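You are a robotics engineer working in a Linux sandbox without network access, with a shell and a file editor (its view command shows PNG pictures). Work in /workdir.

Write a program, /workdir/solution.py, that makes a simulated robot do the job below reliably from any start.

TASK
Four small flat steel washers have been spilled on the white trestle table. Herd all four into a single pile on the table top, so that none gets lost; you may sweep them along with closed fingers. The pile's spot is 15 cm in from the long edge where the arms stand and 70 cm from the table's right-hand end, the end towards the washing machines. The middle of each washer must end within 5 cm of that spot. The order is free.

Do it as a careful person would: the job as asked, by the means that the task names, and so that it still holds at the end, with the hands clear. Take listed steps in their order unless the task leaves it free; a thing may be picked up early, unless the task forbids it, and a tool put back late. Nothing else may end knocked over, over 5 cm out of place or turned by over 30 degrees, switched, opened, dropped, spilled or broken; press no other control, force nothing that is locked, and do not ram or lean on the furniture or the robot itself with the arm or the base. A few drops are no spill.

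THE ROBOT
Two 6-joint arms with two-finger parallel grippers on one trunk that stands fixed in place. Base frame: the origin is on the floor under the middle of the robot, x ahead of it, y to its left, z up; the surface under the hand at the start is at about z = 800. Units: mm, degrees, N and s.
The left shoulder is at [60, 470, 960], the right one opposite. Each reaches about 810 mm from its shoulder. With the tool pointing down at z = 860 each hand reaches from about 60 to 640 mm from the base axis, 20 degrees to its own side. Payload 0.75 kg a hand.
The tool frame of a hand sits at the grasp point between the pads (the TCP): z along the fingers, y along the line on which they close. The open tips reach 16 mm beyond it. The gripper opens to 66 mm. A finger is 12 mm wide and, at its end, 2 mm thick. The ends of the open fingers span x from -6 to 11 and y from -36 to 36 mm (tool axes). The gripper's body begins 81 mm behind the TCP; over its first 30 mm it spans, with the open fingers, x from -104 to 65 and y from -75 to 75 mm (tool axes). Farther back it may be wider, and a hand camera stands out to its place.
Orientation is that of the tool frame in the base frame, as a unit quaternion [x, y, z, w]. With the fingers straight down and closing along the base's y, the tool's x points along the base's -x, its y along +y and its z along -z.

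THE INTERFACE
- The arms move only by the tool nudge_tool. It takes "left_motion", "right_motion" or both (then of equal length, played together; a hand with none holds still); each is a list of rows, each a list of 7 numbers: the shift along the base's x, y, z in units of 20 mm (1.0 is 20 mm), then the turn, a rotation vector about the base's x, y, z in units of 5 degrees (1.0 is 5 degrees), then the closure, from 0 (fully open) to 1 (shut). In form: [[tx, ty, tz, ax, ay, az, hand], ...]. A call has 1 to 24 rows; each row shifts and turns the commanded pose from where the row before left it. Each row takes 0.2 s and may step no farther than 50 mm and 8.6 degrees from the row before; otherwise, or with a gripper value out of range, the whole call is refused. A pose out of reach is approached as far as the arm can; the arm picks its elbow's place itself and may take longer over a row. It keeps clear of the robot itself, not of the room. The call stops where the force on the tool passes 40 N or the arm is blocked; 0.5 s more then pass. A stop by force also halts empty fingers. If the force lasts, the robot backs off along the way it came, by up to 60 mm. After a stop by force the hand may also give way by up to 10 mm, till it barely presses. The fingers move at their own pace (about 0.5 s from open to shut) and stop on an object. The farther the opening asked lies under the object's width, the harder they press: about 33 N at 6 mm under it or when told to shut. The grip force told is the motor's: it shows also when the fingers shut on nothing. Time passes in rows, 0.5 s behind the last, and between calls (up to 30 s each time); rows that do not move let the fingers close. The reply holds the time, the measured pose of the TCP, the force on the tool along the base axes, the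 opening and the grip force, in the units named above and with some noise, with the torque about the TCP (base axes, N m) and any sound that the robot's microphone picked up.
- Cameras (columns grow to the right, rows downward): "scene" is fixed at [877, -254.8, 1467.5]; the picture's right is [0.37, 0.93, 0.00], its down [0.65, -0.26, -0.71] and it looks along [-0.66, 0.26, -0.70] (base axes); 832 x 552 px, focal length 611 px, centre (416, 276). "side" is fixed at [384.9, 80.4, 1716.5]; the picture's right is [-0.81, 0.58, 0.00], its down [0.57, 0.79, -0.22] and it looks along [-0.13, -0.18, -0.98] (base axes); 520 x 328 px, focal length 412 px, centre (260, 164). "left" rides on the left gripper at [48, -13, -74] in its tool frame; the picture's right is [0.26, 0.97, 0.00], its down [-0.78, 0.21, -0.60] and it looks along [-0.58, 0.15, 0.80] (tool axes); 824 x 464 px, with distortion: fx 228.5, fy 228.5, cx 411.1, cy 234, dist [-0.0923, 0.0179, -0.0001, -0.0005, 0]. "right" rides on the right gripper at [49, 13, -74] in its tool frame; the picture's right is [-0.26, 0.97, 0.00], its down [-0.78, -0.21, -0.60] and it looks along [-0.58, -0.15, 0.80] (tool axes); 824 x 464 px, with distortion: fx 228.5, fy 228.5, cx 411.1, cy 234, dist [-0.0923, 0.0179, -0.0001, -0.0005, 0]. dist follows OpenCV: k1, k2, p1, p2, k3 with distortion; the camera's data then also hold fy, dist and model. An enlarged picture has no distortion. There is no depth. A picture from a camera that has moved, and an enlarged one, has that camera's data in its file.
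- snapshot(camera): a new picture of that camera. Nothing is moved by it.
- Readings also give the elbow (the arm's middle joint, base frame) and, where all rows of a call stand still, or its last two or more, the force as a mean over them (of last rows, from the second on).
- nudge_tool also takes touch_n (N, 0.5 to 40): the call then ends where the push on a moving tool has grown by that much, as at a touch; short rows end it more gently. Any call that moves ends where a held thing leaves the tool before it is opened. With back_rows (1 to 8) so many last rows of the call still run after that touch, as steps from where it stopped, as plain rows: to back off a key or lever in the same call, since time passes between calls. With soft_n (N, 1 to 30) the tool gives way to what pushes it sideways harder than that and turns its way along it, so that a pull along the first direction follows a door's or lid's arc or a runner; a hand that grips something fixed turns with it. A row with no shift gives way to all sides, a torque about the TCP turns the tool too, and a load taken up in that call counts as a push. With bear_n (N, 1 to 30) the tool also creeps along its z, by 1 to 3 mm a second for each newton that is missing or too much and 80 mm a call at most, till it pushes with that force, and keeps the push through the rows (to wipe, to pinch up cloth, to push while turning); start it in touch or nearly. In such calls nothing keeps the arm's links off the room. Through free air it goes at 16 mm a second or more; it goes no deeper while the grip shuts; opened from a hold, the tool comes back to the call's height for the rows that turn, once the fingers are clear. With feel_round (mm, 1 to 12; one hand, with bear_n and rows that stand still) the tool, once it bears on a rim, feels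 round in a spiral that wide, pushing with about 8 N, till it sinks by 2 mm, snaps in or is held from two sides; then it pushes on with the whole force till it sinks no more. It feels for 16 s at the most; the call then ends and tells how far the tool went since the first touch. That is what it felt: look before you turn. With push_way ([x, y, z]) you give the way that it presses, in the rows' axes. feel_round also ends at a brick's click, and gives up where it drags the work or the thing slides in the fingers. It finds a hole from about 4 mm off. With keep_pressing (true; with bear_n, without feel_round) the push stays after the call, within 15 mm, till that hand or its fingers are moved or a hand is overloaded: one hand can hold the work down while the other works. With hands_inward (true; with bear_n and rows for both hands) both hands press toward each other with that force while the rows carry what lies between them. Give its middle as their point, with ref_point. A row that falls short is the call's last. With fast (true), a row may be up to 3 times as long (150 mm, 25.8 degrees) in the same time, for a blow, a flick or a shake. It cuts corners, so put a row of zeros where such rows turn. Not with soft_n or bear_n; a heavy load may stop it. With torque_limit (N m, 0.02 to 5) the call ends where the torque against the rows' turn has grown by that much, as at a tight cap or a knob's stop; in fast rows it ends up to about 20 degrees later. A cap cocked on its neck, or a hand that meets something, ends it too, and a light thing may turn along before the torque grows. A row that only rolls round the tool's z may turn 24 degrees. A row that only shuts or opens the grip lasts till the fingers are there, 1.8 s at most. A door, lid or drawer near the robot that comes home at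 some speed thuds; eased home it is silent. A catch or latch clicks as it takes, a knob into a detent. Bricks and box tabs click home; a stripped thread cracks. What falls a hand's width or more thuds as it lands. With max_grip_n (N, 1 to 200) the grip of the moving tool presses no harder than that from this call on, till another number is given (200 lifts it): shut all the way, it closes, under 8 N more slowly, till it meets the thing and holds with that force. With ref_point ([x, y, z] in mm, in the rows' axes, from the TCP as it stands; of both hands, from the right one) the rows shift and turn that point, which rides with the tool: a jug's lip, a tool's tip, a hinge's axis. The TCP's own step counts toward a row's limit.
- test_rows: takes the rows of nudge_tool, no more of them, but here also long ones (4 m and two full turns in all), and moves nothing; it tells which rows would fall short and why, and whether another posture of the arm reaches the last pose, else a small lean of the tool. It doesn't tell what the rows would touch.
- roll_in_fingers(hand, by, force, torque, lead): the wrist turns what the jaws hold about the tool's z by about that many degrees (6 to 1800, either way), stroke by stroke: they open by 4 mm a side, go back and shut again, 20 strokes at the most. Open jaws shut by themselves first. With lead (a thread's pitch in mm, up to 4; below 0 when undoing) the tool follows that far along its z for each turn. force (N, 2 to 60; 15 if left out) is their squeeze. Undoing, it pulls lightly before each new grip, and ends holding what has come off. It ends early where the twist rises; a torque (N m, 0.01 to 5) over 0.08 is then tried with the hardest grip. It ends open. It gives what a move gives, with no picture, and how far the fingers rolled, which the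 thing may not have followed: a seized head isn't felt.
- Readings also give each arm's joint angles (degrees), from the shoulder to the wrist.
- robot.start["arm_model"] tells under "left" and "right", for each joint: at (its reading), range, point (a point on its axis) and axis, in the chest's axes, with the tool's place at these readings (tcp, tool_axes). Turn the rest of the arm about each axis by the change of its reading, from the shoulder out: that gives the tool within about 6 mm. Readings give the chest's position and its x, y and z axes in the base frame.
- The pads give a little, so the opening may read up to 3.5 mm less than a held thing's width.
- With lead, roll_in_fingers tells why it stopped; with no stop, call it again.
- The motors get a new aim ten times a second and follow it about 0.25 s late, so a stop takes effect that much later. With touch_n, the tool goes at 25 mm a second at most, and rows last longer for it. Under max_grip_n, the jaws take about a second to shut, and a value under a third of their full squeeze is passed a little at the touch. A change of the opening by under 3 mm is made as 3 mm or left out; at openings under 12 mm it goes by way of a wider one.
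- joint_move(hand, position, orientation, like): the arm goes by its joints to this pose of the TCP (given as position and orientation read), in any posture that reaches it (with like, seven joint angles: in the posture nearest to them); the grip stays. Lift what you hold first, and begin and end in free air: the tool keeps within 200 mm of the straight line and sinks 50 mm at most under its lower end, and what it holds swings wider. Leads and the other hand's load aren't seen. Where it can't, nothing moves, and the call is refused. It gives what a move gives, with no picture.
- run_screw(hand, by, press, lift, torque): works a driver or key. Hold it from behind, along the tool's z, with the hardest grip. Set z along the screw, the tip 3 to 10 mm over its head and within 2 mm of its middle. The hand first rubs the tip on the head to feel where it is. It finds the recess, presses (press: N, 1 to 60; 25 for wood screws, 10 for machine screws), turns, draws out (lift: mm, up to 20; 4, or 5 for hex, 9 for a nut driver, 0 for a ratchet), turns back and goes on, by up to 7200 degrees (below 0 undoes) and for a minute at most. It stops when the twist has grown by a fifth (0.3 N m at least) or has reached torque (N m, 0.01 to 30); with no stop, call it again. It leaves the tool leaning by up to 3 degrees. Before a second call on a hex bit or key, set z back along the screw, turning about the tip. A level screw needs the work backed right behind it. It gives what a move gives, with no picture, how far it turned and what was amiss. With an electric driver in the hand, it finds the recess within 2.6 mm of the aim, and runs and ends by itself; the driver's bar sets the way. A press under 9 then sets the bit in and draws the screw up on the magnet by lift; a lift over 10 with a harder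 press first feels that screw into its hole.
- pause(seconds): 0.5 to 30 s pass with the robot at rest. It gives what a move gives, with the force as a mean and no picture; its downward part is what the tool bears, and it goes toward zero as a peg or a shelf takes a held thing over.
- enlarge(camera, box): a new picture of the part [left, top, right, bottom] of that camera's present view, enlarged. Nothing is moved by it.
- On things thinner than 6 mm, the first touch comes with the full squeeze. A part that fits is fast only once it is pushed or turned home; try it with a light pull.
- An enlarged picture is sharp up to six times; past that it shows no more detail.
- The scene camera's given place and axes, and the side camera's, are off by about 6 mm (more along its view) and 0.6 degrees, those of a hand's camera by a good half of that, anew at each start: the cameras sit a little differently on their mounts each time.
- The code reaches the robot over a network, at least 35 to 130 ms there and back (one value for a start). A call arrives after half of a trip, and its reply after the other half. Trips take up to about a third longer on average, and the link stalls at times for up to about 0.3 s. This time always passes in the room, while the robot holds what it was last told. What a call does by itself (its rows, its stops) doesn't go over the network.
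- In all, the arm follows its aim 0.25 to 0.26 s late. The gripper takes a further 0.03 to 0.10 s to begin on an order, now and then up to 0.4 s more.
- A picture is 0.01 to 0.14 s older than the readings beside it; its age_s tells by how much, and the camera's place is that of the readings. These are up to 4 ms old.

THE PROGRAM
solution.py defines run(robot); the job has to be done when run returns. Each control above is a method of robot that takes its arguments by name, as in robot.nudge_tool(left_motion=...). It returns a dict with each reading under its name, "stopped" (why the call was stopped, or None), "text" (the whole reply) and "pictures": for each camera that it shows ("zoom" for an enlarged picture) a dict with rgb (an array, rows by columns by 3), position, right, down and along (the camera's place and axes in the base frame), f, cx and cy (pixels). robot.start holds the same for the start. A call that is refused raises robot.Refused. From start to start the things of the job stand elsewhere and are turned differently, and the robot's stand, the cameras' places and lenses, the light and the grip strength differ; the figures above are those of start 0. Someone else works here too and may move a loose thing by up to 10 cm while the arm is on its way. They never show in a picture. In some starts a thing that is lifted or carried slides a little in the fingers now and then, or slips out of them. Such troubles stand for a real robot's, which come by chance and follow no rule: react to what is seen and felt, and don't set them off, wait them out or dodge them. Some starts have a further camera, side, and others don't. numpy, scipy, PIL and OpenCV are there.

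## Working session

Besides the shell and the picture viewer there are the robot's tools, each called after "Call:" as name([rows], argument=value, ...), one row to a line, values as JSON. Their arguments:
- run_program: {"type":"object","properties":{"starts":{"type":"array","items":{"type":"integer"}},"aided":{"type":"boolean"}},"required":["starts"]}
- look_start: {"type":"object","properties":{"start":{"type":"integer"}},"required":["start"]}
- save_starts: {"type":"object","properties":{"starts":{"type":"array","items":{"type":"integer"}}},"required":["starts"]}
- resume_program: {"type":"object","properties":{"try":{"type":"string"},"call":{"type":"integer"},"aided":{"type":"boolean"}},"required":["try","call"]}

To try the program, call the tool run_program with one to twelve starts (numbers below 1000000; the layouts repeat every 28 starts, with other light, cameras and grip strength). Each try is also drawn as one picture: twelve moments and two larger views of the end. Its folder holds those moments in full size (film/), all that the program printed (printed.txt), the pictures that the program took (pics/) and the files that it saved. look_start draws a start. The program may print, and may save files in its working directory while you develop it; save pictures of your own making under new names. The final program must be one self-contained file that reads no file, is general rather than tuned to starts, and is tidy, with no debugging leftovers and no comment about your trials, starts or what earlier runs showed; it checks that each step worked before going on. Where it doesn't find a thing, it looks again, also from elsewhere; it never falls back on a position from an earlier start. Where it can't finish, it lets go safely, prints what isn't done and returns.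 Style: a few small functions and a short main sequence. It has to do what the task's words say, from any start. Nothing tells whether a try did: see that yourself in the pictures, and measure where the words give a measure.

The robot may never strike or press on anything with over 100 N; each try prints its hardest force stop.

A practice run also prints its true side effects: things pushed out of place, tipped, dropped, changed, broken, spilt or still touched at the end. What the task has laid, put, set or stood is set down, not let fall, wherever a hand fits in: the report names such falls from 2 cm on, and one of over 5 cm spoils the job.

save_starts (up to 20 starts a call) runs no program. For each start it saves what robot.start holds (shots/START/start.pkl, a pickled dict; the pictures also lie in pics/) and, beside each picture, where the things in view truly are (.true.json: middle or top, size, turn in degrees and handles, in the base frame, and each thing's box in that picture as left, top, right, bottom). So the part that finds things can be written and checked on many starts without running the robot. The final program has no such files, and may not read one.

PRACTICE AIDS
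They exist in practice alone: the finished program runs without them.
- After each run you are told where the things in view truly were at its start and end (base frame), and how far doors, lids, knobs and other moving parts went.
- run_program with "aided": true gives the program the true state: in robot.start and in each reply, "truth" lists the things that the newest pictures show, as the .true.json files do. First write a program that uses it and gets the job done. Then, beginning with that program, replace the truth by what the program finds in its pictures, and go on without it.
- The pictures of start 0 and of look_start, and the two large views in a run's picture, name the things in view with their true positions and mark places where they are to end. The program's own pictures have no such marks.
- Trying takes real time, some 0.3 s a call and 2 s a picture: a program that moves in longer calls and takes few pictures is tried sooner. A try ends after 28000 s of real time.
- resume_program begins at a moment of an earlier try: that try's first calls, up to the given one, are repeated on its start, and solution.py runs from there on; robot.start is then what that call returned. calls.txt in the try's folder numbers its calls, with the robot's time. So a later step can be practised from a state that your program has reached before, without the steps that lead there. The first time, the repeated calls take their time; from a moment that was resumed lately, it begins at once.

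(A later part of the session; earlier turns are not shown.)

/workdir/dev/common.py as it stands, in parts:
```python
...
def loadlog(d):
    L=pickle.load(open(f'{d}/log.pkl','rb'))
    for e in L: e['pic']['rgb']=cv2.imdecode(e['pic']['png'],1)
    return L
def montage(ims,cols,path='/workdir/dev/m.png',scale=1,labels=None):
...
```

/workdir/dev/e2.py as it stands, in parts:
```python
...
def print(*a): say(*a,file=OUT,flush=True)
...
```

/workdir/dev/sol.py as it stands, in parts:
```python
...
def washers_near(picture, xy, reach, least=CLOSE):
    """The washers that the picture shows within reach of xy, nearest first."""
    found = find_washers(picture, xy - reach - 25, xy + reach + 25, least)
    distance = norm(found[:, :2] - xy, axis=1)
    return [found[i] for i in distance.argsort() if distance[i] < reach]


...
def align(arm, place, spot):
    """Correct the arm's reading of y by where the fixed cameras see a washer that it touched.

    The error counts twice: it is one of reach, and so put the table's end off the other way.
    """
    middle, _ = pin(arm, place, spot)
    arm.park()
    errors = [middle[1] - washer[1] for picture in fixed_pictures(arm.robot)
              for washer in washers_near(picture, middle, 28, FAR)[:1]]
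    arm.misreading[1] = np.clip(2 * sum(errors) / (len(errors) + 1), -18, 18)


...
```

Call:
run_program(starts=[201,212,223,234,245,256,267,278,289,300,311,322])

```text
start 201: the program ran to its end; ended at 235 s after 192 calls; force stops 0; side effects: none; picture: runs/021_start201/film.png
truly, at the start (base frame, mm): fender washer middle [223.0, 130.0, 801.0], turned 90.0 degrees; trestle table top [600.0, 25.0, 800.0], turned -90.0 degrees; fender washer middle [289.0, -134.0, 801.0], turned -9.0 degrees; fender washer middle [463.0, 30.0, 801.0], turned 131.0 degrees; fender washer middle [359.0, 181.0, 801.0], turned -100.0 degrees; wax tin middle [549.0, 150.0, 814.0], turned -90.0 degrees; radio tuning knob middle [333.0, -383.0, 856.0], turned to 0.0 degrees (shut 0.0, open 270.0); oak sill middle [419.0, 450.0, 808.0], turned -90.0 degrees; magazine catch middle [574.0, -243.0, 830.0], slid to -0.0 (shut 0.0, open 4.0); radio volume knob middle [331.0, -429.0, 856.0], turned to 0.0 degrees (shut 0.0, open 270.0); nailer magazine middle [642.0, -243.0, 842.0], slid to 0.1 (shut 0.0, open 70.0); radio middle [278.0, -480.0, 896.0], turned 88.0 degrees; primed baseboard middle [579.0, 450.0, 808.0], turned -90.0 degrees; door casing piece middle [664.0, 38.0, 807.0], turned -86.0 degrees
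truly, at the end (base frame, mm): fender washer middle [362.0, -17.0, 801.0], turned 85.0 degrees; trestle table top [600.0, 25.0, 800.0], turned -90.0 degrees; fender washer middle [333.0, -25.0, 801.0], turned -14.0 degrees; fender washer middle [359.0, 7.0, 801.0], turned 130.0 degrees; fender washer middle [336.0, 2.0, 801.0], turned -101.0 degrees; radio middle [278.0, -480.0, 896.0], turned 88.0 degrees; radio tuning knob middle [333.0, -383.0, 856.0], turned to 0.0 degrees (shut 0.0, open 270.0); oak sill middle [419.0, 450.0, 808.0], turned -90.0 degrees; primed baseboard middle [579.0, 450.0, 808.0], turned -90.0 degrees; magazine catch middle [574.0, -243.0, 830.0], slid to -0.0 (shut 0.0, open 4.0); wax tin middle [549.0, 150.0, 814.0], turned -90.0 degrees; nailer magazine middle [642.0, -243.0, 842.0], slid to 0.1 (shut 0.0, open 70.0)
truly, parts that move: radio tuning knob turns from 0 (shut) to 270 (open) degrees: 0 at the start, 0 to 0 on the way, 0 at the end; magazine catch slides from 0 (shut) to 4 (open) mm: -0 at the start, -0 to -0 on the way, -0 at the end; radio volume knob turns from 0 (shut) to 270 (open) degrees: 0 at the start, 0 to 0 on the way, 0 at the end; nailer magazine slides from 0 (shut) to 70 (open) mm: 0.1 at the start, 0.1 to 0.1 on the way, 0.1 at the end; nailer trigger slides from 0 (shut) to 6 (open) mm: -0 at the start, -0 to -0 on the way, -0 at the end; nailer nose slides from 0 (shut) to 6 (open) mm: -0 at the start, -0 to -0 on the way, -0 at the end; compressor fan turns from 0 (shut) to 360 (open) degrees: 0 at the start, 0 to 0 on the way, 0 at the end
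Done: all four washers lie in the pile.

start 212: the program ran to its end; ended at 301 s after 237 calls; force stops 0; side effects: none; picture: runs/021_start212/film.png
truly, at the start (base frame, mm): fender washer middle [324.0, 139.0, 801.0], turned -157.0 degrees; trestle table top [650.0, 25.0, 800.0], turned -90.0 degrees; fender washer middle [335.0, -136.0, 801.0], turned -98.0 degrees; fender washer middle [528.0, 23.0, 801.0], turned -49.0 degrees; fender washer middle [467.0, 202.0, 801.0], turned 51.0 degrees; oak sill middle [469.0, 450.0, 808.0], turned -90.0 degrees; wax tin middle [599.0, 150.0, 814.0], turned -90.0 degrees; radio tuning knob middle [383.0, -383.0, 856.0], turned to 0.0 degrees (shut 0.0, open 270.0); primed baseboard middle [629.0, 450.0, 808.0], turned -90.0 degrees; magazine catch middle [624.0, -243.0, 830.0], slid to -0.0 (shut 0.0, open 4.0); radio middle [328.0, -480.0, 896.0], turned 88.0 degrees; nailer magazine middle [692.0, -243.0, 842.0], slid to 0.1 (shut 0.0, open 70.0); door casing piece middle [714.0, 38.0, 807.0], turned -86.0 degrees
truly, at the end (base frame, mm): fender washer middle [393.0, 8.0, 801.0], turned -157.0 degrees; trestle table top [650.0, 25.0, 800.0], turned -90.0 degrees; fender washer middle [382.0, -17.0, 801.0], turned -97.0 degrees; fender washer middle [421.0, 7.0, 801.0], turned -50.0 degrees; fender washer middle [408.0, -12.0, 801.0], turned 40.0 degrees; radio middle [328.0, -480.0, 896.0], turned 88.0 degrees; oak sill middle [469.0, 450.0, 808.0], turned -90.0 degrees; primed baseboard middle [629.0, 450.0, 808.0], turned -90.0 degrees
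truly, parts that move: radio tuning knob turns from 0 (shut) to 270 (open) degrees: 0 at the start, 0 to 0 on the way, 0 at the end; magazine catch slides from 0 (shut) to 4 (open) mm: -0 at the start, -0 to -0 on the way, -0 at the end; nailer magazine slides from 0 (shut) to 70 (open) mm: 0.1 at the start, 0.1 to 0.1 on the way, 0.1 at the end; nailer trigger slides from 0 (shut) to 6 (open) mm: -0 at the start, -0 to -0 on the way, -0 at the end; nailer nose slides from 0 (shut) to 6 (open) mm: -0 at the start, -0 to -0 on the way, -0 at the end; radio volume knob turns from 0 (shut) to 270 (open) degrees: 0 at the start, 0 to 0 on the way, 0 at the end; compressor fan turns from 0 (shut) to 360 (open) degrees: 0 at the start, 0 to 0 on the way, 0 at the end
herd: no washer is seen near [508.  52.]
Done: all four washers lie in the pile.

start 223: the program ran to its end; ended at 281 s after 214 calls; force stops 0; side effects: none; picture: runs/021_start223/film.png
truly, at the start (base frame, mm): fender washer middle [226.0, 149.0, 801.0], turned 153.0 degrees; trestle table top [600.0, 25.0, 800.0], turned -90.0 degrees; fender washer middle [239.0, -206.0, 801.0], turned -66.0 degrees; fender washer middle [432.0, 91.0, 801.0], turned 13.0 degrees; fender washer middle [299.0, 289.0, 801.0], turned 129.0 degrees; oak sill middle [419.0, 450.0, 808.0], turned -90.0 degrees; wax tin middle [549.0, 150.0, 814.0], turned -90.0 degrees; primed baseboard middle [579.0, 450.0, 808.0], turned -90.0 degrees; magazine catch middle [574.0, -243.0, 830.0], slid to -0.0 (shut 0.0, open 4.0); radio tuning knob middle [333.0, -383.0, 856.0], turned to 0.0 degrees (shut 0.0, open 270.0); nailer magazine middle [642.0, -243.0, 842.0], slid to 0.1 (shut 0.0, open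 70.0); door casing piece middle [664.0, 38.0, 807.0], turned -86.0 degrees; radio volume knob middle [331.0, -429.0, 856.0], turned to 0.0 degrees (shut 0.0, open 270.0); radio middle [278.0, -480.0, 896.0], turned 88.0 degrees
truly, at the end (base frame, mm): fender washer middle [342.0, 15.0, 801.0], turned 161.0 degrees; trestle table top [600.0, 25.0, 800.0], turned -90.0 degrees; fender washer middle [332.0, -11.0, 801.0], turned -65.0 degrees; fender washer middle [365.0, 13.0, 801.0], turned 17.0 degrees; fender washer middle [361.0, -11.0, 801.0], turned 132.0 degrees; radio tuning knob middle [333.0, -383.0, 856.0], turned to 0.0 degrees (shut 0.0, open 270.0); radio middle [278.0, -480.0, 896.0], turned 88.0 degrees; oak sill middle [419.0, 450.0, 808.0], turned -90.0 degrees; magazine catch middle [574.0, -243.0, 830.0], slid to -0.0 (shut 0.0, open 4.0); primed baseboard middle [579.0, 450.0, 808.0], turned -90.0 degrees; wax tin middle [549.0, 150.0, 814.0], turned -90.0 degrees; nailer magazine middle [642.0, -243.0, 842.0], slid to 0.1 (shut 0.0, open 70.0)
truly, parts that move: magazine catch slides from 0 (shut) to 4 (open) mm: -0 at the start, -0 to -0 on the way, -0 at the end; radio tuning knob turns from 0 (shut) to 270 (open) degrees: 0 at the start, 0 to 0 on the way, 0 at the end; nailer magazine slides from 0 (shut) to 70 (open) mm: 0.1 at the start, 0.1 to 0.1 on the way, 0.1 at the end; radio volume knob turns from 0 (shut) to 270 (open) degrees: 0 at the start, 0 to 0 on the way, 0 at the end; nailer trigger slides from 0 (shut) to 6 (open) mm: -0 at the start, -0 to -0 on the way, -0 at the end; nailer nose slides from 0 (shut) to 6 (open) mm: -0 at the start, -0 to -0 on the way, -0 at the end; compressor fan turns from 0 (shut) to 360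 (open) degrees: 0 at the start, 0 to 0 on the way, 0 at the end
Done: all four washers lie in the pile.

start 234: the program ran to its end; ended at 263 s after 206 calls; force stops 0; side effects: none; picture: runs/021_start234/film.png
truly, at the start (base frame, mm): fender washer middle [375.0, 130.0, 801.0], turned 115.0 degrees; trestle table top [600.0, 25.0, 800.0], turned -90.0 degrees; fender washer middle [392.0, -96.0, 801.0], turned -67.0 degrees; fender washer middle [456.0, 93.0, 801.0], turned 175.0 degrees; fender washer middle [428.0, 219.0, 801.0], turned -173.0 degrees; radio tuning knob middle [333.0, -383.0, 856.0], turned to 0.0 degrees (shut 0.0, open 270.0); magazine catch middle [574.0, -243.0, 830.0], slid to -0.0 (shut 0.0, open 4.0); oak sill middle [514.0, 450.0, 808.0], turned -90.0 degrees; radio volume knob middle [331.0, -429.0, 856.0], turned to 0.0 degrees (shut 0.0, open 270.0); nailer magazine middle [642.0, -243.0, 842.0], slid to 0.1 (shut 0.0, open 70.0); wax tin middle [644.0, 150.0, 814.0], turned -90.0 degrees; radio middle [278.0, -480.0, 896.0], turned 88.0 degrees
truly, at the end (base frame, mm): fender washer middle [365.0, 20.0, 801.0], turned 117.0 degrees; trestle table top [600.0, 25.0, 800.0], turned -90.0 degrees; fender washer middle [370.0, -6.0, 801.0], turned -72.0 degrees; fender washer middle [340.0, 26.0, 801.0], turned 179.0 degrees; fender washer middle [343.0, -1.0, 801.0], turned -169.0 degrees; radio tuning knob middle [333.0, -383.0, 856.0], turned to 0.0 degrees (shut 0.0, open 270.0); radio middle [278.0, -480.0, 896.0], turned 88.0 degrees; radio volume knob middle [331.0, -429.0, 856.0], turned to 0.0 degrees (shut 0.0, open 270.0); oak sill middle [514.0, 450.0, 808.0], turned -90.0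 degrees; magazine catch middle [574.0, -243.0, 830.0], slid to -0.0 (shut 0.0, open 4.0); nailer magazine middle [642.0, -243.0, 842.0], slid to 0.1 (shut 0.0, open 70.0)
truly, parts that move: radio tuning knob turns from 0 (shut) to 270 (open) degrees: 0 at the start, 0 to 0 on the way, 0 at the end; magazine catch slides from 0 (shut) to 4 (open) mm: -0 at the start, -0 to -0 on the way, -0 at the end; radio volume knob turns from 0 (shut) to 270 (open) degrees: 0 at the start, 0 to 0 on the way, 0 at the end; nailer magazine slides from 0 (shut) to 70 (open) mm: 0.1 at the start, 0.1 to 0.1 on the way, 0.1 at the end; nailer trigger slides from 0 (shut) to 6 (open) mm: -0 at the start, -0 to -0 on the way, -0 at the end; nailer nose slides from 0 (shut) to 6 (open) mm: -0 at the start, -0 to -0 on the way, -0 at the end; compressor fan turns from 0 (shut) to 360 (open) degrees: 0 at the start, 0 to 0 on the way, 0 at the end
Done: all four washers lie in the pile.

start 245: the program ran to its end; ended at 237 s after 193 calls; force stops 0; side effects: none; picture: runs/021_start245/film.png
truly, at the start (base frame, mm): fender washer middle [287.0, 121.0, 801.0], turned -76.0 degrees; trestle table top [600.0, 25.0, 800.0], turned -90.0 degrees; fender washer middle [236.0, -48.0, 801.0], turned -12.0 degrees; fender washer middle [418.0, 83.0, 801.0], turned 70.0 degrees; fender washer middle [308.0, 246.0, 801.0], turned -17.0 degrees; oak sill middle [424.0, 450.0, 808.0], turned -90.0 degrees; wax tin middle [554.0, 150.0, 814.0], turned -90.0 degrees; primed baseboard middle [584.0, 450.0, 808.0], turned -90.0 degrees; magazine catch middle [574.0, -243.0, 830.0], slid to -0.0 (shut 0.0, open 4.0); radio tuning knob middle [333.0, -383.0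, 856.0], turned to 0.0 degrees (shut 0.0, open 270.0); door casing piece middle [669.0, 38.0, 807.0], turned -86.0 degrees; nailer magazine middle [642.0, -243.0, 842.0], slid to 0.1 (shut 0.0, open 70.0); radio volume knob middle [331.0, -429.0, 856.0], turned to 0.0 degrees (shut 0.0, open 270.0)
truly, at the end (base frame, mm): fender washer middle [344.0, 6.0, 801.0], turned -77.0 degrees; trestle table top [600.0, 25.0, 800.0], turned -90.0 degrees; fender washer middle [342.0, -21.0, 801.0], turned -15.0 degrees; fender washer middle [369.0, 12.0, 801.0], turned 71.0 degrees; fender washer middle [367.0, -12.0, 801.0], turned -19.0 degrees; radio tuning knob middle [333.0, -383.0, 856.0], turned to 0.0 degrees (shut 0.0, open 270.0); radio middle [278.0, -480.0, 896.0], turned 88.0 degrees; oak sill middle [424.0, 450.0, 808.0], turned -90.0 degrees; magazine catch middle [574.0, -243.0, 830.0], slid to -0.0 (shut 0.0, open 4.0); primed baseboard middle [584.0, 450.0, 808.0], turned -90.0 degrees; wax tin middle [554.0, 150.0, 814.0], turned -90.0 degrees; nailer magazine middle [642.0, -243.0, 842.0], slid to 0.1 (shut 0.0, open 70.0)
truly, parts that move: magazine catch slides from 0 (shut) to 4 (open) mm: -0 at the start, -0 to -0 on the way, -0 at the end; radio tuning knob turns from 0 (shut) to 270 (open) degrees: 0 at the start, 0 to 0 on the way, 0 at the end; nailer magazine slides from 0 (shut) to 70 (open) mm: 0.1 at the start, 0.1 to 0.1 on the way, 0.1 at the end; radio volume knob turns from 0 (shut) to 270 (open) degrees: 0 at the start, 0 to 0 on the way, 0 at the end; nailer trigger slides from 0 (shut) to 6 (open) mm: -0 at the start, -0 to -0 on the way, -0 at the end; nailer nose slides from 0 (shut) to 6 (open) mm: -0 at the start, -0 to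 -0 on the way, -0 at the end; compressor fan turns from 0 (shut) to 360 (open) degrees: 0 at the start, 0 to 0 on the way, 0 at the end
Done: all four washers lie in the pile.

start 256: the program ran to its end; ended at 280 s after 223 calls; force stops 0; side effects: none; picture: runs/021_start256/film.png
truly, at the start (base frame, mm): fender washer middle [234.0, 70.0, 801.0], turned -16.0 degrees; trestle table top [600.0, -25.0, 800.0], turned -90.0 degrees; fender washer middle [277.0, -305.0, 801.0], turned -9.0 degrees; fender washer middle [439.0, -40.0, 801.0], turned -126.0 degrees; fender washer middle [414.0, 113.0, 801.0], turned 48.0 degrees; radio tuning knob middle [333.0, -433.0, 856.0], turned to 0.0 degrees (shut 0.0, open 270.0); magazine catch middle [574.0, -293.0, 830.0], slid to -0.0 (shut 0.0, open 4.0); wax tin middle [553.0, 100.0, 814.0], turned -90.0 degrees; radio volume knob middle [331.0, -479.0, 856.0], turned to 0.0 degrees (shut 0.0, open 270.0); nailer magazine middle [642.0, -293.0, 842.0], slid to 0.1 (shut 0.0, open 70.0); radio middle [278.0, -530.0, 896.0], turned 88.0 degrees; oak sill middle [423.0, 400.0, 808.0], turned -90.0 degrees; door casing piece middle [668.0, -12.0, 807.0], turned -86.0 degrees; brad nailer middle [680.0, -365.0, 830.0], turned -90.0 degrees; nailer trigger middle [700.0, -378.0, 830.0], slid to -0.0 (shut 0.0, open 6.0); nailer nose middle [750.0, -269.0, 830.0], slid to -0.0 (shut 0.0, open 6.0)
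truly, at the end (base frame, mm): fender washer middle [340.0, -61.0, 801.0], turned -19.0 degrees; trestle table top [600.0, -25.0, 800.0], turned -90.0 degrees; fender washer middle [341.0, -34.0, 801.0], turned -6.0 degrees; fender washer middle [371.0, -38.0, 801.0], turned -136.0 degrees; fender washer middle [362.0, -60.0, 801.0], turned 44.0 degrees; radio tuning knob middle [333.0, -433.0, 856.0], turned to 0.0 degrees (shut 0.0, open 270.0); radio volume knob middle [331.0, -479.0, 856.0], turned to 0.0 degrees (shut 0.0, open 270.0); radio middle [278.0, -530.0, 896.0], turned 88.0 degrees; oak sill middle [423.0, 400.0, 808.0], turned -90.0 degrees; magazine catch middle [574.0, -293.0, 830.0], slid to -0.0 (shut 0.0, open 4.0); primed baseboard middle [583.0, 400.0, 808.0], turned -90.0 degrees; nailer magazine middle [642.0, -293.0, 842.0], slid to 0.1 (shut 0.0, open 70.0)
truly, parts that move: radio tuning knob turns from 0 (shut) to 270 (open) degrees: 0 at the start, 0 to 0 on the way, 0 at the end; magazine catch slides from 0 (shut) to 4 (open) mm: -0 at the start, -0 to -0 on the way, -0 at the end; radio volume knob turns from 0 (shut) to 270 (open) degrees: 0 at the start, 0 to 0 on the way, 0 at the end; nailer magazine slides from 0 (shut) to 70 (open) mm: 0.1 at the start, 0.1 to 0.1 on the way, 0.1 at the end; nailer trigger slides from 0 (shut) to 6 (open) mm: -0 at the start, -0 to -0 on the way, -0 at the end; nailer nose slides from 0 (shut) to 6 (open) mm: -0 at the start, -0 to -0 on the way, -0 at the end; compressor fan turns from 0 (shut) to 360 (open) degrees: 0 at the start, 0 to 0 on the way, 0 at the end
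herd: no washer is seen near [ 276. -303.]
Done: all four washers lie in the pile.

start 267: the program ran to its end; ended at 222 s after 180 calls; force stops 0; side effects: none; picture: runs/021_start267/film.png
truly, at the start (base frame, mm): fender washer middle [269.0, 28.0, 801.0], turned 42.0 degrees; trestle table top [600.0, -25.0, 800.0], turned -90.0 degrees; fender washer middle [305.0, -362.0, 801.0], turned -137.0 degrees; fender washer middle [465.0, 6.0, 801.0], turned -105.0 degrees; fender washer middle [335.0, 138.0, 801.0], turned 145.0 degrees; radio tuning knob middle [333.0, -433.0, 856.0], turned to 0.0 degrees (shut 0.0, open 270.0); magazine catch middle [574.0, -293.0, 830.0], slid to -0.0 (shut 0.0, open 4.0); radio volume knob middle [331.0, -479.0, 856.0], turned to 0.0 degrees (shut 0.0, open 270.0); nailer magazine middle [642.0, -293.0, 842.0], slid to 0.1 (shut 0.0, open 70.0); wax tin middle [600.0, 55.0, 814.0], turned -90.0 degrees; radio middle [278.0, -530.0, 896.0], turned 88.0 degrees; oak sill middle [470.0, 355.0, 808.0], turned -90.0 degrees; brad nailer middle [680.0, -365.0, 830.0], turned -90.0 degrees; nailer trigger middle [700.0, -378.0, 830.0], slid to -0.0 (shut 0.0, open 6.0); nailer nose middle [750.0, -269.0, 830.0], slid to -0.0 (shut 0.0, open 6.0); door casing piece middle [715.0, -57.0, 807.0], turned -86.0 degrees
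truly, at the end (base frame, mm): fender washer middle [330.0, -64.0, 801.0], turned 49.0 degrees; trestle table top [600.0, -25.0, 800.0], turned -90.0 degrees; fender washer middle [331.0, -92.0, 801.0], turned -138.0 degrees; fender washer middle [354.0, -63.0, 801.0], turned -105.0 degrees; fender washer middle [358.0, -89.0, 801.0], turned 138.0 degrees; radio middle [278.0, -530.0, 896.0], turned 88.0 degrees; oak sill middle [470.0, 355.0, 808.0], turned -90.0 degrees; nailer magazine middle [642.0, -293.0, 842.0], slid to 0.1 (shut 0.0, open 70.0); primed baseboard middle [630.0, 355.0, 808.0], turned -90.0 degrees
truly, parts that move: radio tuning knob turns from 0 (shut) to 270 (open) degrees: 0 at the start, 0 to 0 on the way, 0 at the end; magazine catch slides from 0 (shut) to 4 (open) mm: -0 at the start, -0 to -0 on the way, -0 at the end; radio volume knob turns from 0 (shut) to 270 (open) degrees: 0 at the start, 0 to 0 on the way, 0 at the end; nailer magazine slides from 0 (shut) to 70 (open) mm: 0.1 at the start, 0.1 to 0.1 on the way, 0.1 at the end; nailer trigger slides from 0 (shut) to 6 (open) mm: -0 at the start, -0 to -0 on the way, -0 at the end; nailer nose slides from 0 (shut) to 6 (open) mm: -0 at the start, -0 to -0 on the way, -0 at the end
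Done: all four washers lie in the pile.

start 278: the program ran to its end; ended at 245 s after 188 calls; force stops 0; side effects: none; picture: runs/021_start278/film.png
truly, at the start (base frame, mm): fender washer middle [238.0, 120.0, 801.0], turned -30.0 degrees; trestle table top [600.0, -25.0, 800.0], turned -90.0 degrees; fender washer middle [356.0, -257.0, 801.0], turned 135.0 degrees; fender washer middle [420.0, 79.0, 801.0], turned -132.0 degrees; fender washer middle [392.0, 163.0, 801.0], turned -119.0 degrees; wax tin middle [600.0, 141.0, 814.0], turned -90.0 degrees; magazine catch middle [574.0, -293.0, 830.0], slid to -0.0 (shut 0.0, open 4.0); radio tuning knob middle [333.0, -433.0, 856.0], turned to 0.0 degrees (shut 0.0, open 270.0); nailer magazine middle [642.0, -293.0, 842.0], slid to 0.1 (shut 0.0, open 70.0); oak sill middle [470.0, 441.0, 808.0], turned -90.0 degrees; radio volume knob middle [331.0, -479.0, 856.0], turned to 0.0 degrees (shut 0.0, open 270.0)
truly, at the end (base frame, mm): fender washer middle [343.0, -36.0, 801.0], turned -31.0 degrees; trestle table top [600.0, -25.0, 800.0], turned -90.0 degrees; fender washer middle [332.0, -61.0, 801.0], turned 137.0 degrees; fender washer middle [368.0, -35.0, 801.0], turned -144.0 degrees; fender washer middle [360.0, -59.0, 801.0], turned -117.0 degrees; radio tuning knob middle [333.0, -433.0, 856.0], turned to 0.0 degrees (shut 0.0, open 270.0); radio volume knob middle [331.0, -479.0, 856.0], turned to 0.0 degrees (shut 0.0, open 270.0); radio middle [278.0, -530.0, 896.0], turned 88.0 degrees; oak sill middle [470.0, 441.0, 808.0], turned -90.0 degrees; magazine catch middle [574.0, -293.0, 830.0], slid to -0.0 (shut 0.0, open 4.0); nailer magazine middle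 [642.0, -293.0, 842.0], slid to 0.1 (shut 0.0, open 70.0); primed baseboard middle [630.0, 441.0, 808.0], turned -90.0 degrees
truly, parts that move: magazine catch slides from 0 (shut) to 4 (open) mm: -0 at the start, -0 to -0 on the way, -0 at the end; radio tuning knob turns from 0 (shut) to 270 (open) degrees: 0 at the start, 0 to 0 on the way, 0 at the end; nailer magazine slides from 0 (shut) to 70 (open) mm: 0.1 at the start, 0.1 to 0.1 on the way, 0.1 at the end; radio volume knob turns from 0 (shut) to 270 (open) degrees: 0 at the start, 0 to 0 on the way, 0 at the end; nailer trigger slides from 0 (shut) to 6 (open) mm: -0 at the start, -0 to -0 on the way, -0 at the end; nailer nose slides from 0 (shut) to 6 (open) mm: -0 at the start, -0 to -0 on the way, -0 at the end; compressor fan turns from 0 (shut) to 360 (open) degrees: 0 at the start, 0 to 0 on the way, 0 at the end
Done: all four washers lie in the pile.

start 289: the program ran to its end; ended at 285 s after 242 calls; force stops 0; side effects: none; picture: runs/021_start289/film.png
truly, at the start (base frame, mm): fender washer middle [318.0, 67.0, 801.0], turned -90.0 degrees; trestle table top [600.0, -75.0, 800.0], turned -90.0 degrees; fender washer middle [278.0, -271.0, 801.0], turned 74.0 degrees; fender washer middle [386.0, -17.0, 801.0], turned -124.0 degrees; fender washer middle [351.0, 111.0, 801.0], turned -23.0 degrees; radio tuning knob middle [333.0, -483.0, 856.0], turned to 0.0 degrees (shut 0.0, open 270.0); magazine catch middle [574.0, -343.0, 830.0], slid to -0.0 (shut 0.0, open 4.0); radio volume knob middle [331.0, -529.0, 856.0], turned to 0.0 degrees (shut 0.0, open 270.0); wax tin middle [558.0, 50.0, 814.0], turned -90.0 degrees; nailer magazine middle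 [642.0, -343.0, 842.0], slid to 0.1 (shut 0.0, open 70.0); oak sill middle [428.0, 350.0, 808.0], turned -90.0 degrees; radio middle [278.0, -580.0, 896.0], turned 88.0 degrees; door casing piece middle [673.0, -62.0, 807.0], turned -86.0 degrees
truly, at the end (base frame, mm): fender washer middle [338.0, -80.0, 801.0], turned -106.0 degrees; trestle table top [600.0, -75.0, 800.0], turned -90.0 degrees; fender washer middle [332.0, -107.0, 801.0], turned 76.0 degrees; fender washer middle [364.0, -106.0, 801.0], turned -135.0 degrees; fender washer middle [359.0, -83.0, 801.0], turned -29.0 degrees; radio tuning knob middle [333.0, -483.0, 856.0], turned to 0.0 degrees (shut 0.0, open 270.0); radio volume knob middle [331.0, -529.0, 856.0], turned to 0.0 degrees (shut 0.0, open 270.0); oak sill middle [428.0, 350.0, 808.0], turned -90.0 degrees; radio middle [278.0, -580.0, 896.0], turned 88.0 degrees; magazine catch middle [574.0, -343.0, 830.0], slid to -0.0 (shut 0.0, open 4.0); primed baseboard middle [588.0, 350.0, 808.0], turned -90.0 degrees; nailer magazine middle [642.0, -343.0, 842.0], slid to 0.1 (shut 0.0, open 70.0)
truly, parts that move: radio tuning knob turns from 0 (shut) to 270 (open) degrees: 0 at the start, 0 to 0 on the way, 0 at the end; magazine catch slides from 0 (shut) to 4 (open) mm: -0 at the start, -0 to -0 on the way, -0 at the end; radio volume knob turns from 0 (shut) to 270 (open) degrees: 0 at the start, 0 to 0 on the way, 0 at the end; nailer magazine slides from 0 (shut) to 70 (open) mm: 0.1 at the start, 0.1 to 0.1 on the way, 0.1 at the end; nailer nose slides from 0 (shut) to 6 (open) mm: -0 at the start, -0 to -0 on the way, -0 at the end; nailer trigger slides from 0 (shut) to 6 (open) mm: -0 at the start, -0 to -0 on the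 way, -0 at the end; compressor fan turns from 0 (shut) to 360 (open) degrees: 0 at the start, 0 to 0 on the way, 0 at the end
herd: no washer is seen near [385. -17.]
herd: no washer is seen near [ 379. -133.]
Done: all four washers lie in the pile.

start 300: the program ran to its end; ended at 278 s after 212 calls; force stops 0; side effects: none; picture: runs/021_start300/film.png
truly, at the start (base frame, mm): fender washer middle [226.0, 137.0, 801.0], turned -91.0 degrees; trestle table top [600.0, 25.0, 800.0], turned -90.0 degrees; fender washer middle [254.0, -108.0, 801.0], turned 150.0 degrees; fender washer middle [447.0, 79.0, 801.0], turned 110.0 degrees; fender washer middle [335.0, 253.0, 801.0], turned -97.0 degrees; oak sill middle [407.0, 450.0, 808.0], turned -90.0 degrees; wax tin middle [537.0, 150.0, 814.0], turned -90.0 degrees; magazine catch middle [574.0, -243.0, 830.0], slid to -0.0 (shut 0.0, open 4.0); radio tuning knob middle [333.0, -383.0, 856.0], turned to 0.0 degrees (shut 0.0, open 270.0); nailer magazine middle [642.0, -243.0, 842.0], slid to 0.1 (shut 0.0, open 70.0); radio volume knob middle [331.0, -429.0, 856.0], turned to 0.0 degrees (shut 0.0, open 270.0); door casing piece middle [652.0, 38.0, 807.0], turned -86.0 degrees; primed baseboard middle [567.0, 450.0, 808.0], turned -90.0 degrees; radio middle [278.0, -480.0, 896.0], turned 88.0 degrees
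truly, at the end (base frame, mm): fender washer middle [345.0, 13.0, 801.0], turned -88.0 degrees; trestle table top [600.0, 25.0, 800.0], turned -90.0 degrees; fender washer middle [335.0, -11.0, 801.0], turned 145.0 degrees; fender washer middle [368.0, 23.0, 801.0], turned 113.0 degrees; fender washer middle [364.0, -7.0, 801.0], turned -97.0 degrees; radio tuning knob middle [333.0, -383.0, 856.0], turned to 0.0 degrees (shut 0.0, open 270.0); radio middle [278.0, -480.0, 896.0], turned 88.0 degrees; oak sill middle [407.0, 450.0, 808.0], turned -90.0 degrees; primed baseboard middle [567.0, 450.0, 808.0], turned -90.0 degrees; magazine catch middle [574.0, -243.0, 830.0], slid to -0.0 (shut 0.0, open 4.0); wax tin middle [537.0, 150.0, 814.0], turned -90.0 degrees; nailer magazine middle [642.0, -243.0, 842.0], slid to 0.1 (shut 0.0, open 70.0)
truly, parts that move: magazine catch slides from 0 (shut) to 4 (open) mm: -0 at the start, -0 to -0 on the way, -0 at the end; radio tuning knob turns from 0 (shut) to 270 (open) degrees: 0 at the start, 0 to 0 on the way, 0 at the end; nailer magazine slides from 0 (shut) to 70 (open) mm: 0.1 at the start, 0.1 to 0.1 on the way, 0.1 at the end; radio volume knob turns from 0 (shut) to 270 (open) degrees: 0 at the start, 0 to 0 on the way, 0 at the end; nailer trigger slides from 0 (shut) to 6 (open) mm: -0 at the start, -0 to -0 on the way, -0 at the end; nailer nose slides from 0 (shut) to 6 (open) mm: -0 at the start, -0 to -0 on the way, -0 at the end; compressor fan turns from 0 (shut) to 360 (open) degrees: 0 at the start, 0 to 0 on the way, 0 at the end
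Done: all four washers lie in the pile.

start 311: the program ran to its end; ended at 207 s after 174 calls; force stops 0; side effects: none; picture: runs/021_start311/film.png
truly, at the start (base frame, mm): fender washer middle [238.0, 41.0, 801.0], turned 136.0 degrees; trestle table top [600.0, -75.0, 800.0], turned -90.0 degrees; fender washer middle [249.0, -141.0, 801.0], turned -94.0 degrees; fender washer middle [478.0, -99.0, 801.0], turned -58.0 degrees; fender washer middle [282.0, 184.0, 801.0], turned -78.0 degrees; wax tin middle [557.0, 50.0, 814.0], turned -90.0 degrees; oak sill middle [427.0, 350.0, 808.0], turned -90.0 degrees; radio tuning knob middle [333.0, -483.0, 856.0], turned to 0.0 degrees (shut 0.0, open 270.0); magazine catch middle [574.0, -343.0, 830.0], slid to -0.0 (shut 0.0, open 4.0); door casing piece middle [672.0, -62.0, 807.0], turned -86.0 degrees; primed baseboard middle [587.0, 350.0, 808.0], turned -90.0 degrees; radio volume knob middle [331.0, -529.0, 856.0], turned to 0.0 degrees (shut 0.0, open 270.0); nailer magazine middle [642.0, -343.0, 842.0], slid to 0.1 (shut 0.0, open 70.0)
truly, at the end (base frame, mm): fender washer middle [341.0, -85.0, 801.0], turned 136.0 degrees; trestle table top [600.0, -75.0, 800.0], turned -90.0 degrees; fender washer middle [330.0, -110.0, 801.0], turned -98.0 degrees; fender washer middle [359.0, -109.0, 801.0], turned -58.0 degrees; fender washer middle [363.0, -85.0, 801.0], turned -80.0 degrees; radio tuning knob middle [333.0, -483.0, 856.0], turned to 0.0 degrees (shut 0.0, open 270.0); radio volume knob middle [331.0, -529.0, 856.0], turned to 0.0 degrees (shut 0.0, open 270.0); radio middle [278.0, -580.0, 896.0], turned 88.0 degrees; oak sill middle [427.0, 350.0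, 808.0], turned -90.0 degrees; magazine catch middle [574.0, -343.0, 830.0], slid to -0.0 (shut 0.0, open 4.0); primed baseboard middle [587.0, 350.0, 808.0], turned -90.0 degrees; nailer magazine middle [642.0, -343.0, 842.0], slid to 0.1 (shut 0.0, open 70.0)
truly, parts that move: radio tuning knob turns from 0 (shut) to 270 (open) degrees: 0 at the start, 0 to 0 on the way, 0 at the end; magazine catch slides from 0 (shut) to 4 (open) mm: -0 at the start, -0 to -0 on the way, -0 at the end; radio volume knob turns from 0 (shut) to 270 (open) degrees: 0 at the start, 0 to 0 on the way, 0 at the end; nailer magazine slides from 0 (shut) to 70 (open) mm: 0.1 at the start, 0.1 to 0.1 on the way, 0.1 at the end; nailer nose slides from 0 (shut) to 6 (open) mm: -0 at the start, -0 to -0 on the way, -0 at the end; nailer trigger slides from 0 (shut) to 6 (open) mm: -0 at the start, -0 to -0 on the way, -0 at the end; compressor fan turns from 0 (shut) to 360 (open) degrees: 0 at the start, 0 to 0 on the way, 0 at the end
Done: all four washers lie in the pile.

start 322: the program ran to its end; ended at 272 s after 214 calls; force stops 0; side effects: none; picture: runs/021_start322/film.png
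truly, at the start (base frame, mm): fender washer middle [335.0, 80.0, 801.0], turned -126.0 degrees; trestle table top [600.0, -25.0, 800.0], turned -90.0 degrees; fender washer middle [304.0, -322.0, 801.0], turned 115.0 degrees; fender washer middle [477.0, -55.0, 801.0], turned 89.0 degrees; fender washer middle [430.0, 224.0, 801.0], turned -141.0 degrees; radio tuning knob middle [333.0, -433.0, 856.0], turned to 0.0 degrees (shut 0.0, open 270.0); magazine catch middle [574.0, -293.0, 830.0], slid to -0.0 (shut 0.0, open 4.0); wax tin middle [644.0, 100.0, 814.0], turned -90.0 degrees; radio volume knob middle [331.0, -479.0, 856.0], turned to 0.0 degrees (shut 0.0, open 270.0); nailer magazine middle [642.0, -293.0, 842.0], slid to 0.1 (shut 0.0, open 70.0); oak sill middle [514.0, 400.0, 808.0], turned -90.0 degrees; radio middle [278.0, -530.0, 896.0], turned 88.0 degrees
truly, at the end (base frame, mm): fender washer middle [333.0, -37.0, 801.0], turned -134.0 degrees; trestle table top [600.0, -25.0, 800.0], turned -90.0 degrees; fender washer middle [323.0, -63.0, 801.0], turned 113.0 degrees; fender washer middle [355.0, -65.0, 801.0], turned 89.0 degrees; fender washer middle [354.0, -40.0, 801.0], turned -138.0 degrees; radio tuning knob middle [333.0, -433.0, 856.0], turned to 0.0 degrees (shut 0.0, open 270.0); radio volume knob middle [331.0, -479.0, 856.0], turned to 0.0 degrees (shut 0.0, open 270.0); radio middle [278.0, -530.0, 896.0], turned 88.0 degrees; oak sill middle [514.0, 400.0, 808.0], turned -90.0 degrees; magazine catch middle [574.0, -293.0, 830.0], slid to -0.0 (shut 0.0, open 4.0); nailer magazine middle [642.0, -293.0, 842.0], slid to 0.1 (shut 0.0, open 70.0); primed baseboard middle [674.0, 400.0, 808.0], turned -90.0 degrees
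truly, parts that move: radio tuning knob turns from 0 (shut) to 270 (open) degrees: 0 at the start, 0 to 0 on the way, 0 at the end; magazine catch slides from 0 (shut) to 4 (open) mm: -0 at the start, -0 to -0 on the way, -0 at the end; radio volume knob turns from 0 (shut) to 270 (open) degrees: 0 at the start, 0 to 0 on the way, 0 at the end; nailer magazine slides from 0 (shut) to 70 (open) mm: 0.1 at the start, 0.1 to 0.1 on the way, 0.1 at the end; nailer nose slides from 0 (shut) to 6 (open) mm: -0 at the start, -0 to -0 on the way, -0 at the end; nailer trigger slides from 0 (shut) to 6 (open) mm: -0 at the start, -0 to -0 on the way, -0 at the end
herd: no washer is seen near [466. -54.]
Done: all four washers lie in the pile.
```

```bash
cd /workdir && cat dev/sol.py dev/harness.py > solution.py
```

```text
(no output)
```

Call:
run_program(starts=[267], aided=true)

```text
start 267: the program ran to its end; ended at 221 s after 177 calls; force stops 0; side effects: none; picture: runs/022_start267/film.png
truly, at the start (base frame, mm): fender washer middle [269.0, 28.0, 801.0], turned 42.0 degrees; trestle table top [600.0, -25.0, 800.0], turned -90.0 degrees; fender washer middle [305.0, -362.0, 801.0], turned -137.0 degrees; fender washer middle [465.0, 6.0, 801.0], turned -105.0 degrees; fender washer middle [335.0, 138.0, 801.0], turned 145.0 degrees; radio tuning knob middle [333.0, -433.0, 856.0], turned to 0.0 degrees (shut 0.0, open 270.0); magazine catch middle [574.0, -293.0, 830.0], slid to -0.0 (shut 0.0, open 4.0); radio volume knob middle [331.0, -479.0, 856.0], turned to 0.0 degrees (shut 0.0, open 270.0); nailer magazine middle [642.0, -293.0, 842.0], slid to 0.1 (shut 0.0, open 70.0); wax tin middle [600.0, 55.0, 814.0], turned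 -90.0 degrees; radio middle [278.0, -530.0, 896.0], turned 88.0 degrees; oak sill middle [470.0, 355.0, 808.0], turned -90.0 degrees; brad nailer middle [680.0, -365.0, 830.0], turned -90.0 degrees; nailer trigger middle [700.0, -378.0, 830.0], slid to -0.0 (shut 0.0, open 6.0); nailer nose middle [750.0, -269.0, 830.0], slid to -0.0 (shut 0.0, open 6.0); door casing piece middle [715.0, -57.0, 807.0], turned -86.0 degrees
truly, at the end (base frame, mm): fender washer middle [338.0, -58.0, 801.0], turned 43.0 degrees; trestle table top [600.0, -25.0, 800.0], turned -90.0 degrees; fender washer middle [330.0, -83.0, 801.0], turned -137.0 degrees; fender washer middle [359.0, -48.0, 801.0], turned -124.0 degrees; fender washer middle [357.0, -82.0, 801.0], turned 141.0 degrees; radio middle [278.0, -530.0, 896.0], turned 88.0 degrees; oak sill middle [470.0, 355.0, 808.0], turned -90.0 degrees; magazine catch middle [574.0, -293.0, 830.0], slid to -0.0 (shut 0.0, open 4.0); nailer magazine middle [642.0, -293.0, 842.0], slid to 0.1 (shut 0.0, open 70.0); primed baseboard middle [630.0, 355.0, 808.0], turned -90.0 degrees
truly, parts that move: radio tuning knob turns from 0 (shut) to 270 (open) degrees: 0 at the start, 0 to 0 on the way, 0 at the end; magazine catch slides from 0 (shut) to 4 (open) mm: -0 at the start, -0 to -0 on the way, -0 at the end; radio volume knob turns from 0 (shut) to 270 (open) degrees: 0 at the start, 0 to 0 on the way, 0 at the end; nailer magazine slides from 0 (shut) to 70 (open) mm: 0.1 at the start, 0.1 to 0.1 on the way, 0.1 at the end; nailer trigger slides from 0 (shut) to 6 (open) mm: -0 at the start, -0 to -0 on the way, -0 at the end; nailer nose slides from 0 (shut) to 6 (open) mm: -0 at the start, -0 to -0 on the way, -0 at the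 end
Done: all four washers lie in the pile.
RESULT [14. 39.  9. 33.] centre [ -4. -18.] spot err [-7. -7.] mis -9.0 laps 1 t 221.1 calls 116 pics 60
```

```bash
cd /workdir && cp dev/sol.py solution.py; grep -v '^    ' runs/022_start267/out.txt | head -16 | cut -c1-220; python - <<'E'
import sys,pickle,cv2,numpy as np
sys.path.insert(0,'dev')
from sol import *
from common import *
L=loadlog('runs/022_start267')
ims=[]
for i,e in enumerate(L[:20]):
    if e['cam'] in('scene','side'):
        p=e['pic']; print(i,e['cam'],np.round(p['position']),np.round(p['along'],2),round(p['f']))
        for w in e['W']: print('  ',w,[np.round(f[:2]-w[:2],1).tolist() for f in washers_near(p,w[:2],60,0.5)])
        if i<11: ims.append(p['rgb'])
montage(ims,2)
E
```

```text
SPOT [342.5  -56.85] [600.0, -25.0, 800.0]
STRAYS [[254.0, 18.0], [453.0, -16.0], [317.0, 130.0], [302.0, -346.0]] true [[269.0, 28.0], [305.0, -362.0], [465.0, 6.0], [335.0, 138.0]]
14 herd/align/align/pin right tip [252.8  21.  885.7] found [[258.19, 33.58, 11.07, 0.67]] true [[269.0, 28.0, 22.0]]
15 herd/align/align/pin right tip [255.8  30.6 830.3] found [[260.69, 32.08, 10.75, 0.78]] true [[269.0, 28.0, 22.0]]
16 herd/align/align/pin right tip [260.7  35.9 801.1] found [[264.19, 32.44, 10.75, 0.0]] true [[270.0, 29.0, 22.0]]
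FIXED [[276.3, 51.0, 10.3, 0.7]] hand [264.19  32.44] true [[269.0, 27.0, 801.0, 22.0]]
FIXED [[271.2, 27.4, 11.1, 0.5]] hand [264.19  32.44] true [[269.0, 27.0, 801.0, 22.0]]
MISREADING [ 0.   -9.04  0.  ]
19 herd/pin right tip [252.3  19.2 885.1] found [[257.88, 40.81, 11.05, 0.7]] true [[269.0, 27.0, 22.0]]
20 herd/pin right tip [257.3  36.5 832.2] found [[260.88, 39.81, 11.1, 0.78]] true [[269.0, 27.0, 22.0]]
21 herd/pin right tip [262.3  45.5 801. ] found [[263.33, 40.0, 11.1, 0.0]] true [[270.0, 28.0, 22.0]]
22 herd/slide right tip [262.3  45.5 801. ] found [[263.83, 40.0, 11.1, 0.0]] true [[270.0, 28.0, 22.0]]
23 herd/slide right tip [294.9   5.2 801. ] found [[296.92, 0.7, 11.1, 0.0]] true [[302.0, -12.0, 22.0]]
24 herd/slide right tip [297.2  -5.8 800.7] found [[298.69, -9.77, 11.1, 0.0]] true [[304.0, -22.0, 22.0]]
25 herd/slide right tip [313.7 -27.3 800.9] found [[315.22, -31.28, 11.1, 0.0]] true [[320.0, -44.0, 22.0]]
26 count_pile right tip [352.7 -53.5 869.6] found [[331.89, -52.99, 10.88, 0.82]] true [[337.0, -66.0, 22.0]]
8 scene [-141. -387. 1567.] [ 0.47  0.41 -0.78] 669
   [269.  28. 801.  22.] [[7.7, 24.2]]
   [ 305. -362.  801.   34.] [[5.8, 18.7]]
   [465.   6. 801.  28.] [[10.4, 25.1]]
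   [335. 138. 801.  22.] [[5.8, 24.2]]
9 side [ 127. -111. 2077.] [ 0.09  0.04 -0.99] 451
   [269.  28. 801.  22.] []
   [ 305. -362.  801.   34.] [[0.5, 0.5]]
   [465.   6. 801.  28.] [[3.5, 0.5]]
   [335. 138. 801.  22.] []
17 scene [-141. -387. 1567.] [ 0.47  0.41 -0.78] 669
   [269.  27. 801.  22.] [[7.7, 23.3]]
   [ 305. -362.  801.   34.] [[5.8, 18.7]]
   [465.   6. 801.  28.] [[10.4, 26.0]]
   [335. 138. 801.  22.] [[6.7, 25.1]]
18 side [ 127. -111. 2077.] [ 0.09  0.04 -0.99] 451
   [269.  27. 801.  22.] [[2.0, 0.5]]
   [ 305. -362.  801.   34.] [[0.5, 0.5]]
   [465.   6. 801.  28.] []
   [335. 138. 801.  22.] []
```

View /workdir/dev/m.png

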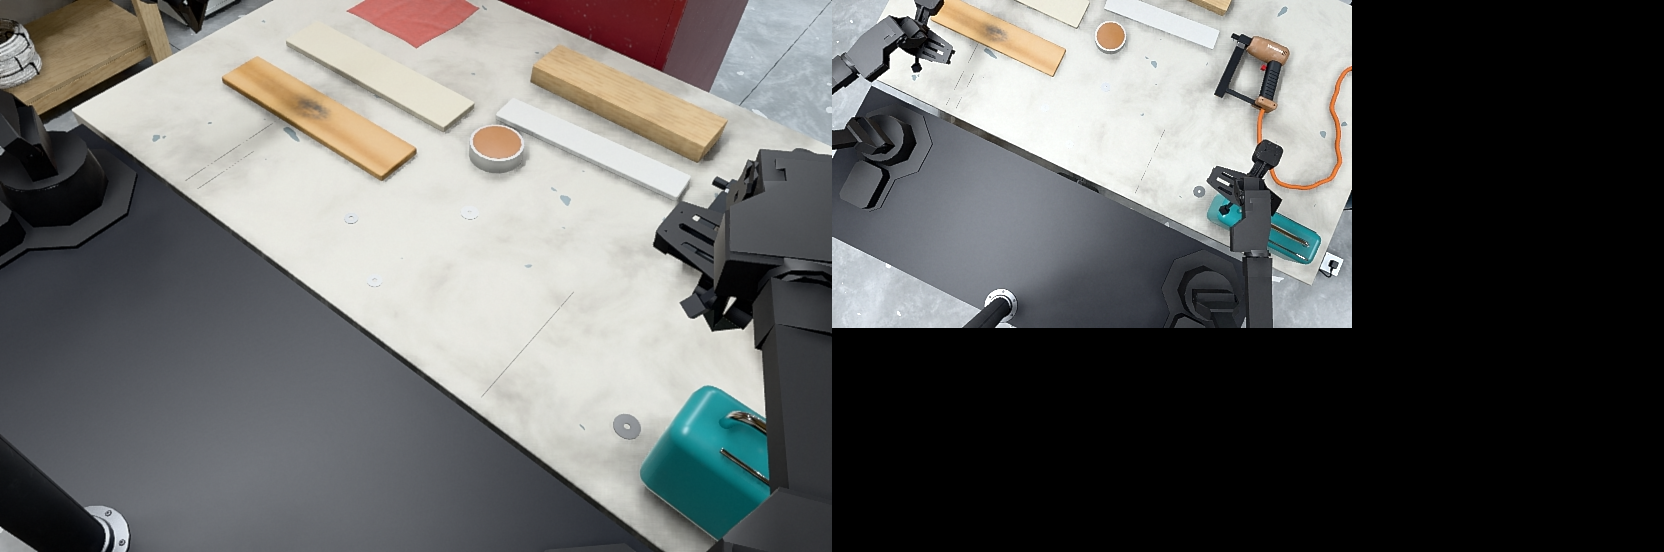

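```bash
cd /workdir && cp dev/sol.py dev/sol_v5.py && python - <<'E'
s=open('dev/sol.py').read()
def rep(a,b):
    global s
    assert s.count(a)==1,a; s=s.replace(a,b)
rep("(len(errors) + 1), -18, 18)","(len(errors) + 1), -12, 12)")
rep("""    The error counts twice: it is one of reach, and so put the table's end off the other way.
""","""    An error of reach also puts the table's end off the other way, so it counts twice. The
    correction is capped, since the cameras' own places are not exact either.
""")
open('dev/sol.py','w').write(s)
E
awk 'length>100' dev/sol.py; cp dev/sol.py solution.py; python -c "import solution"; md5sum solution.py
```

```text
c8b23cb1e98362abc13017aa7615c9b1  solution.py
```

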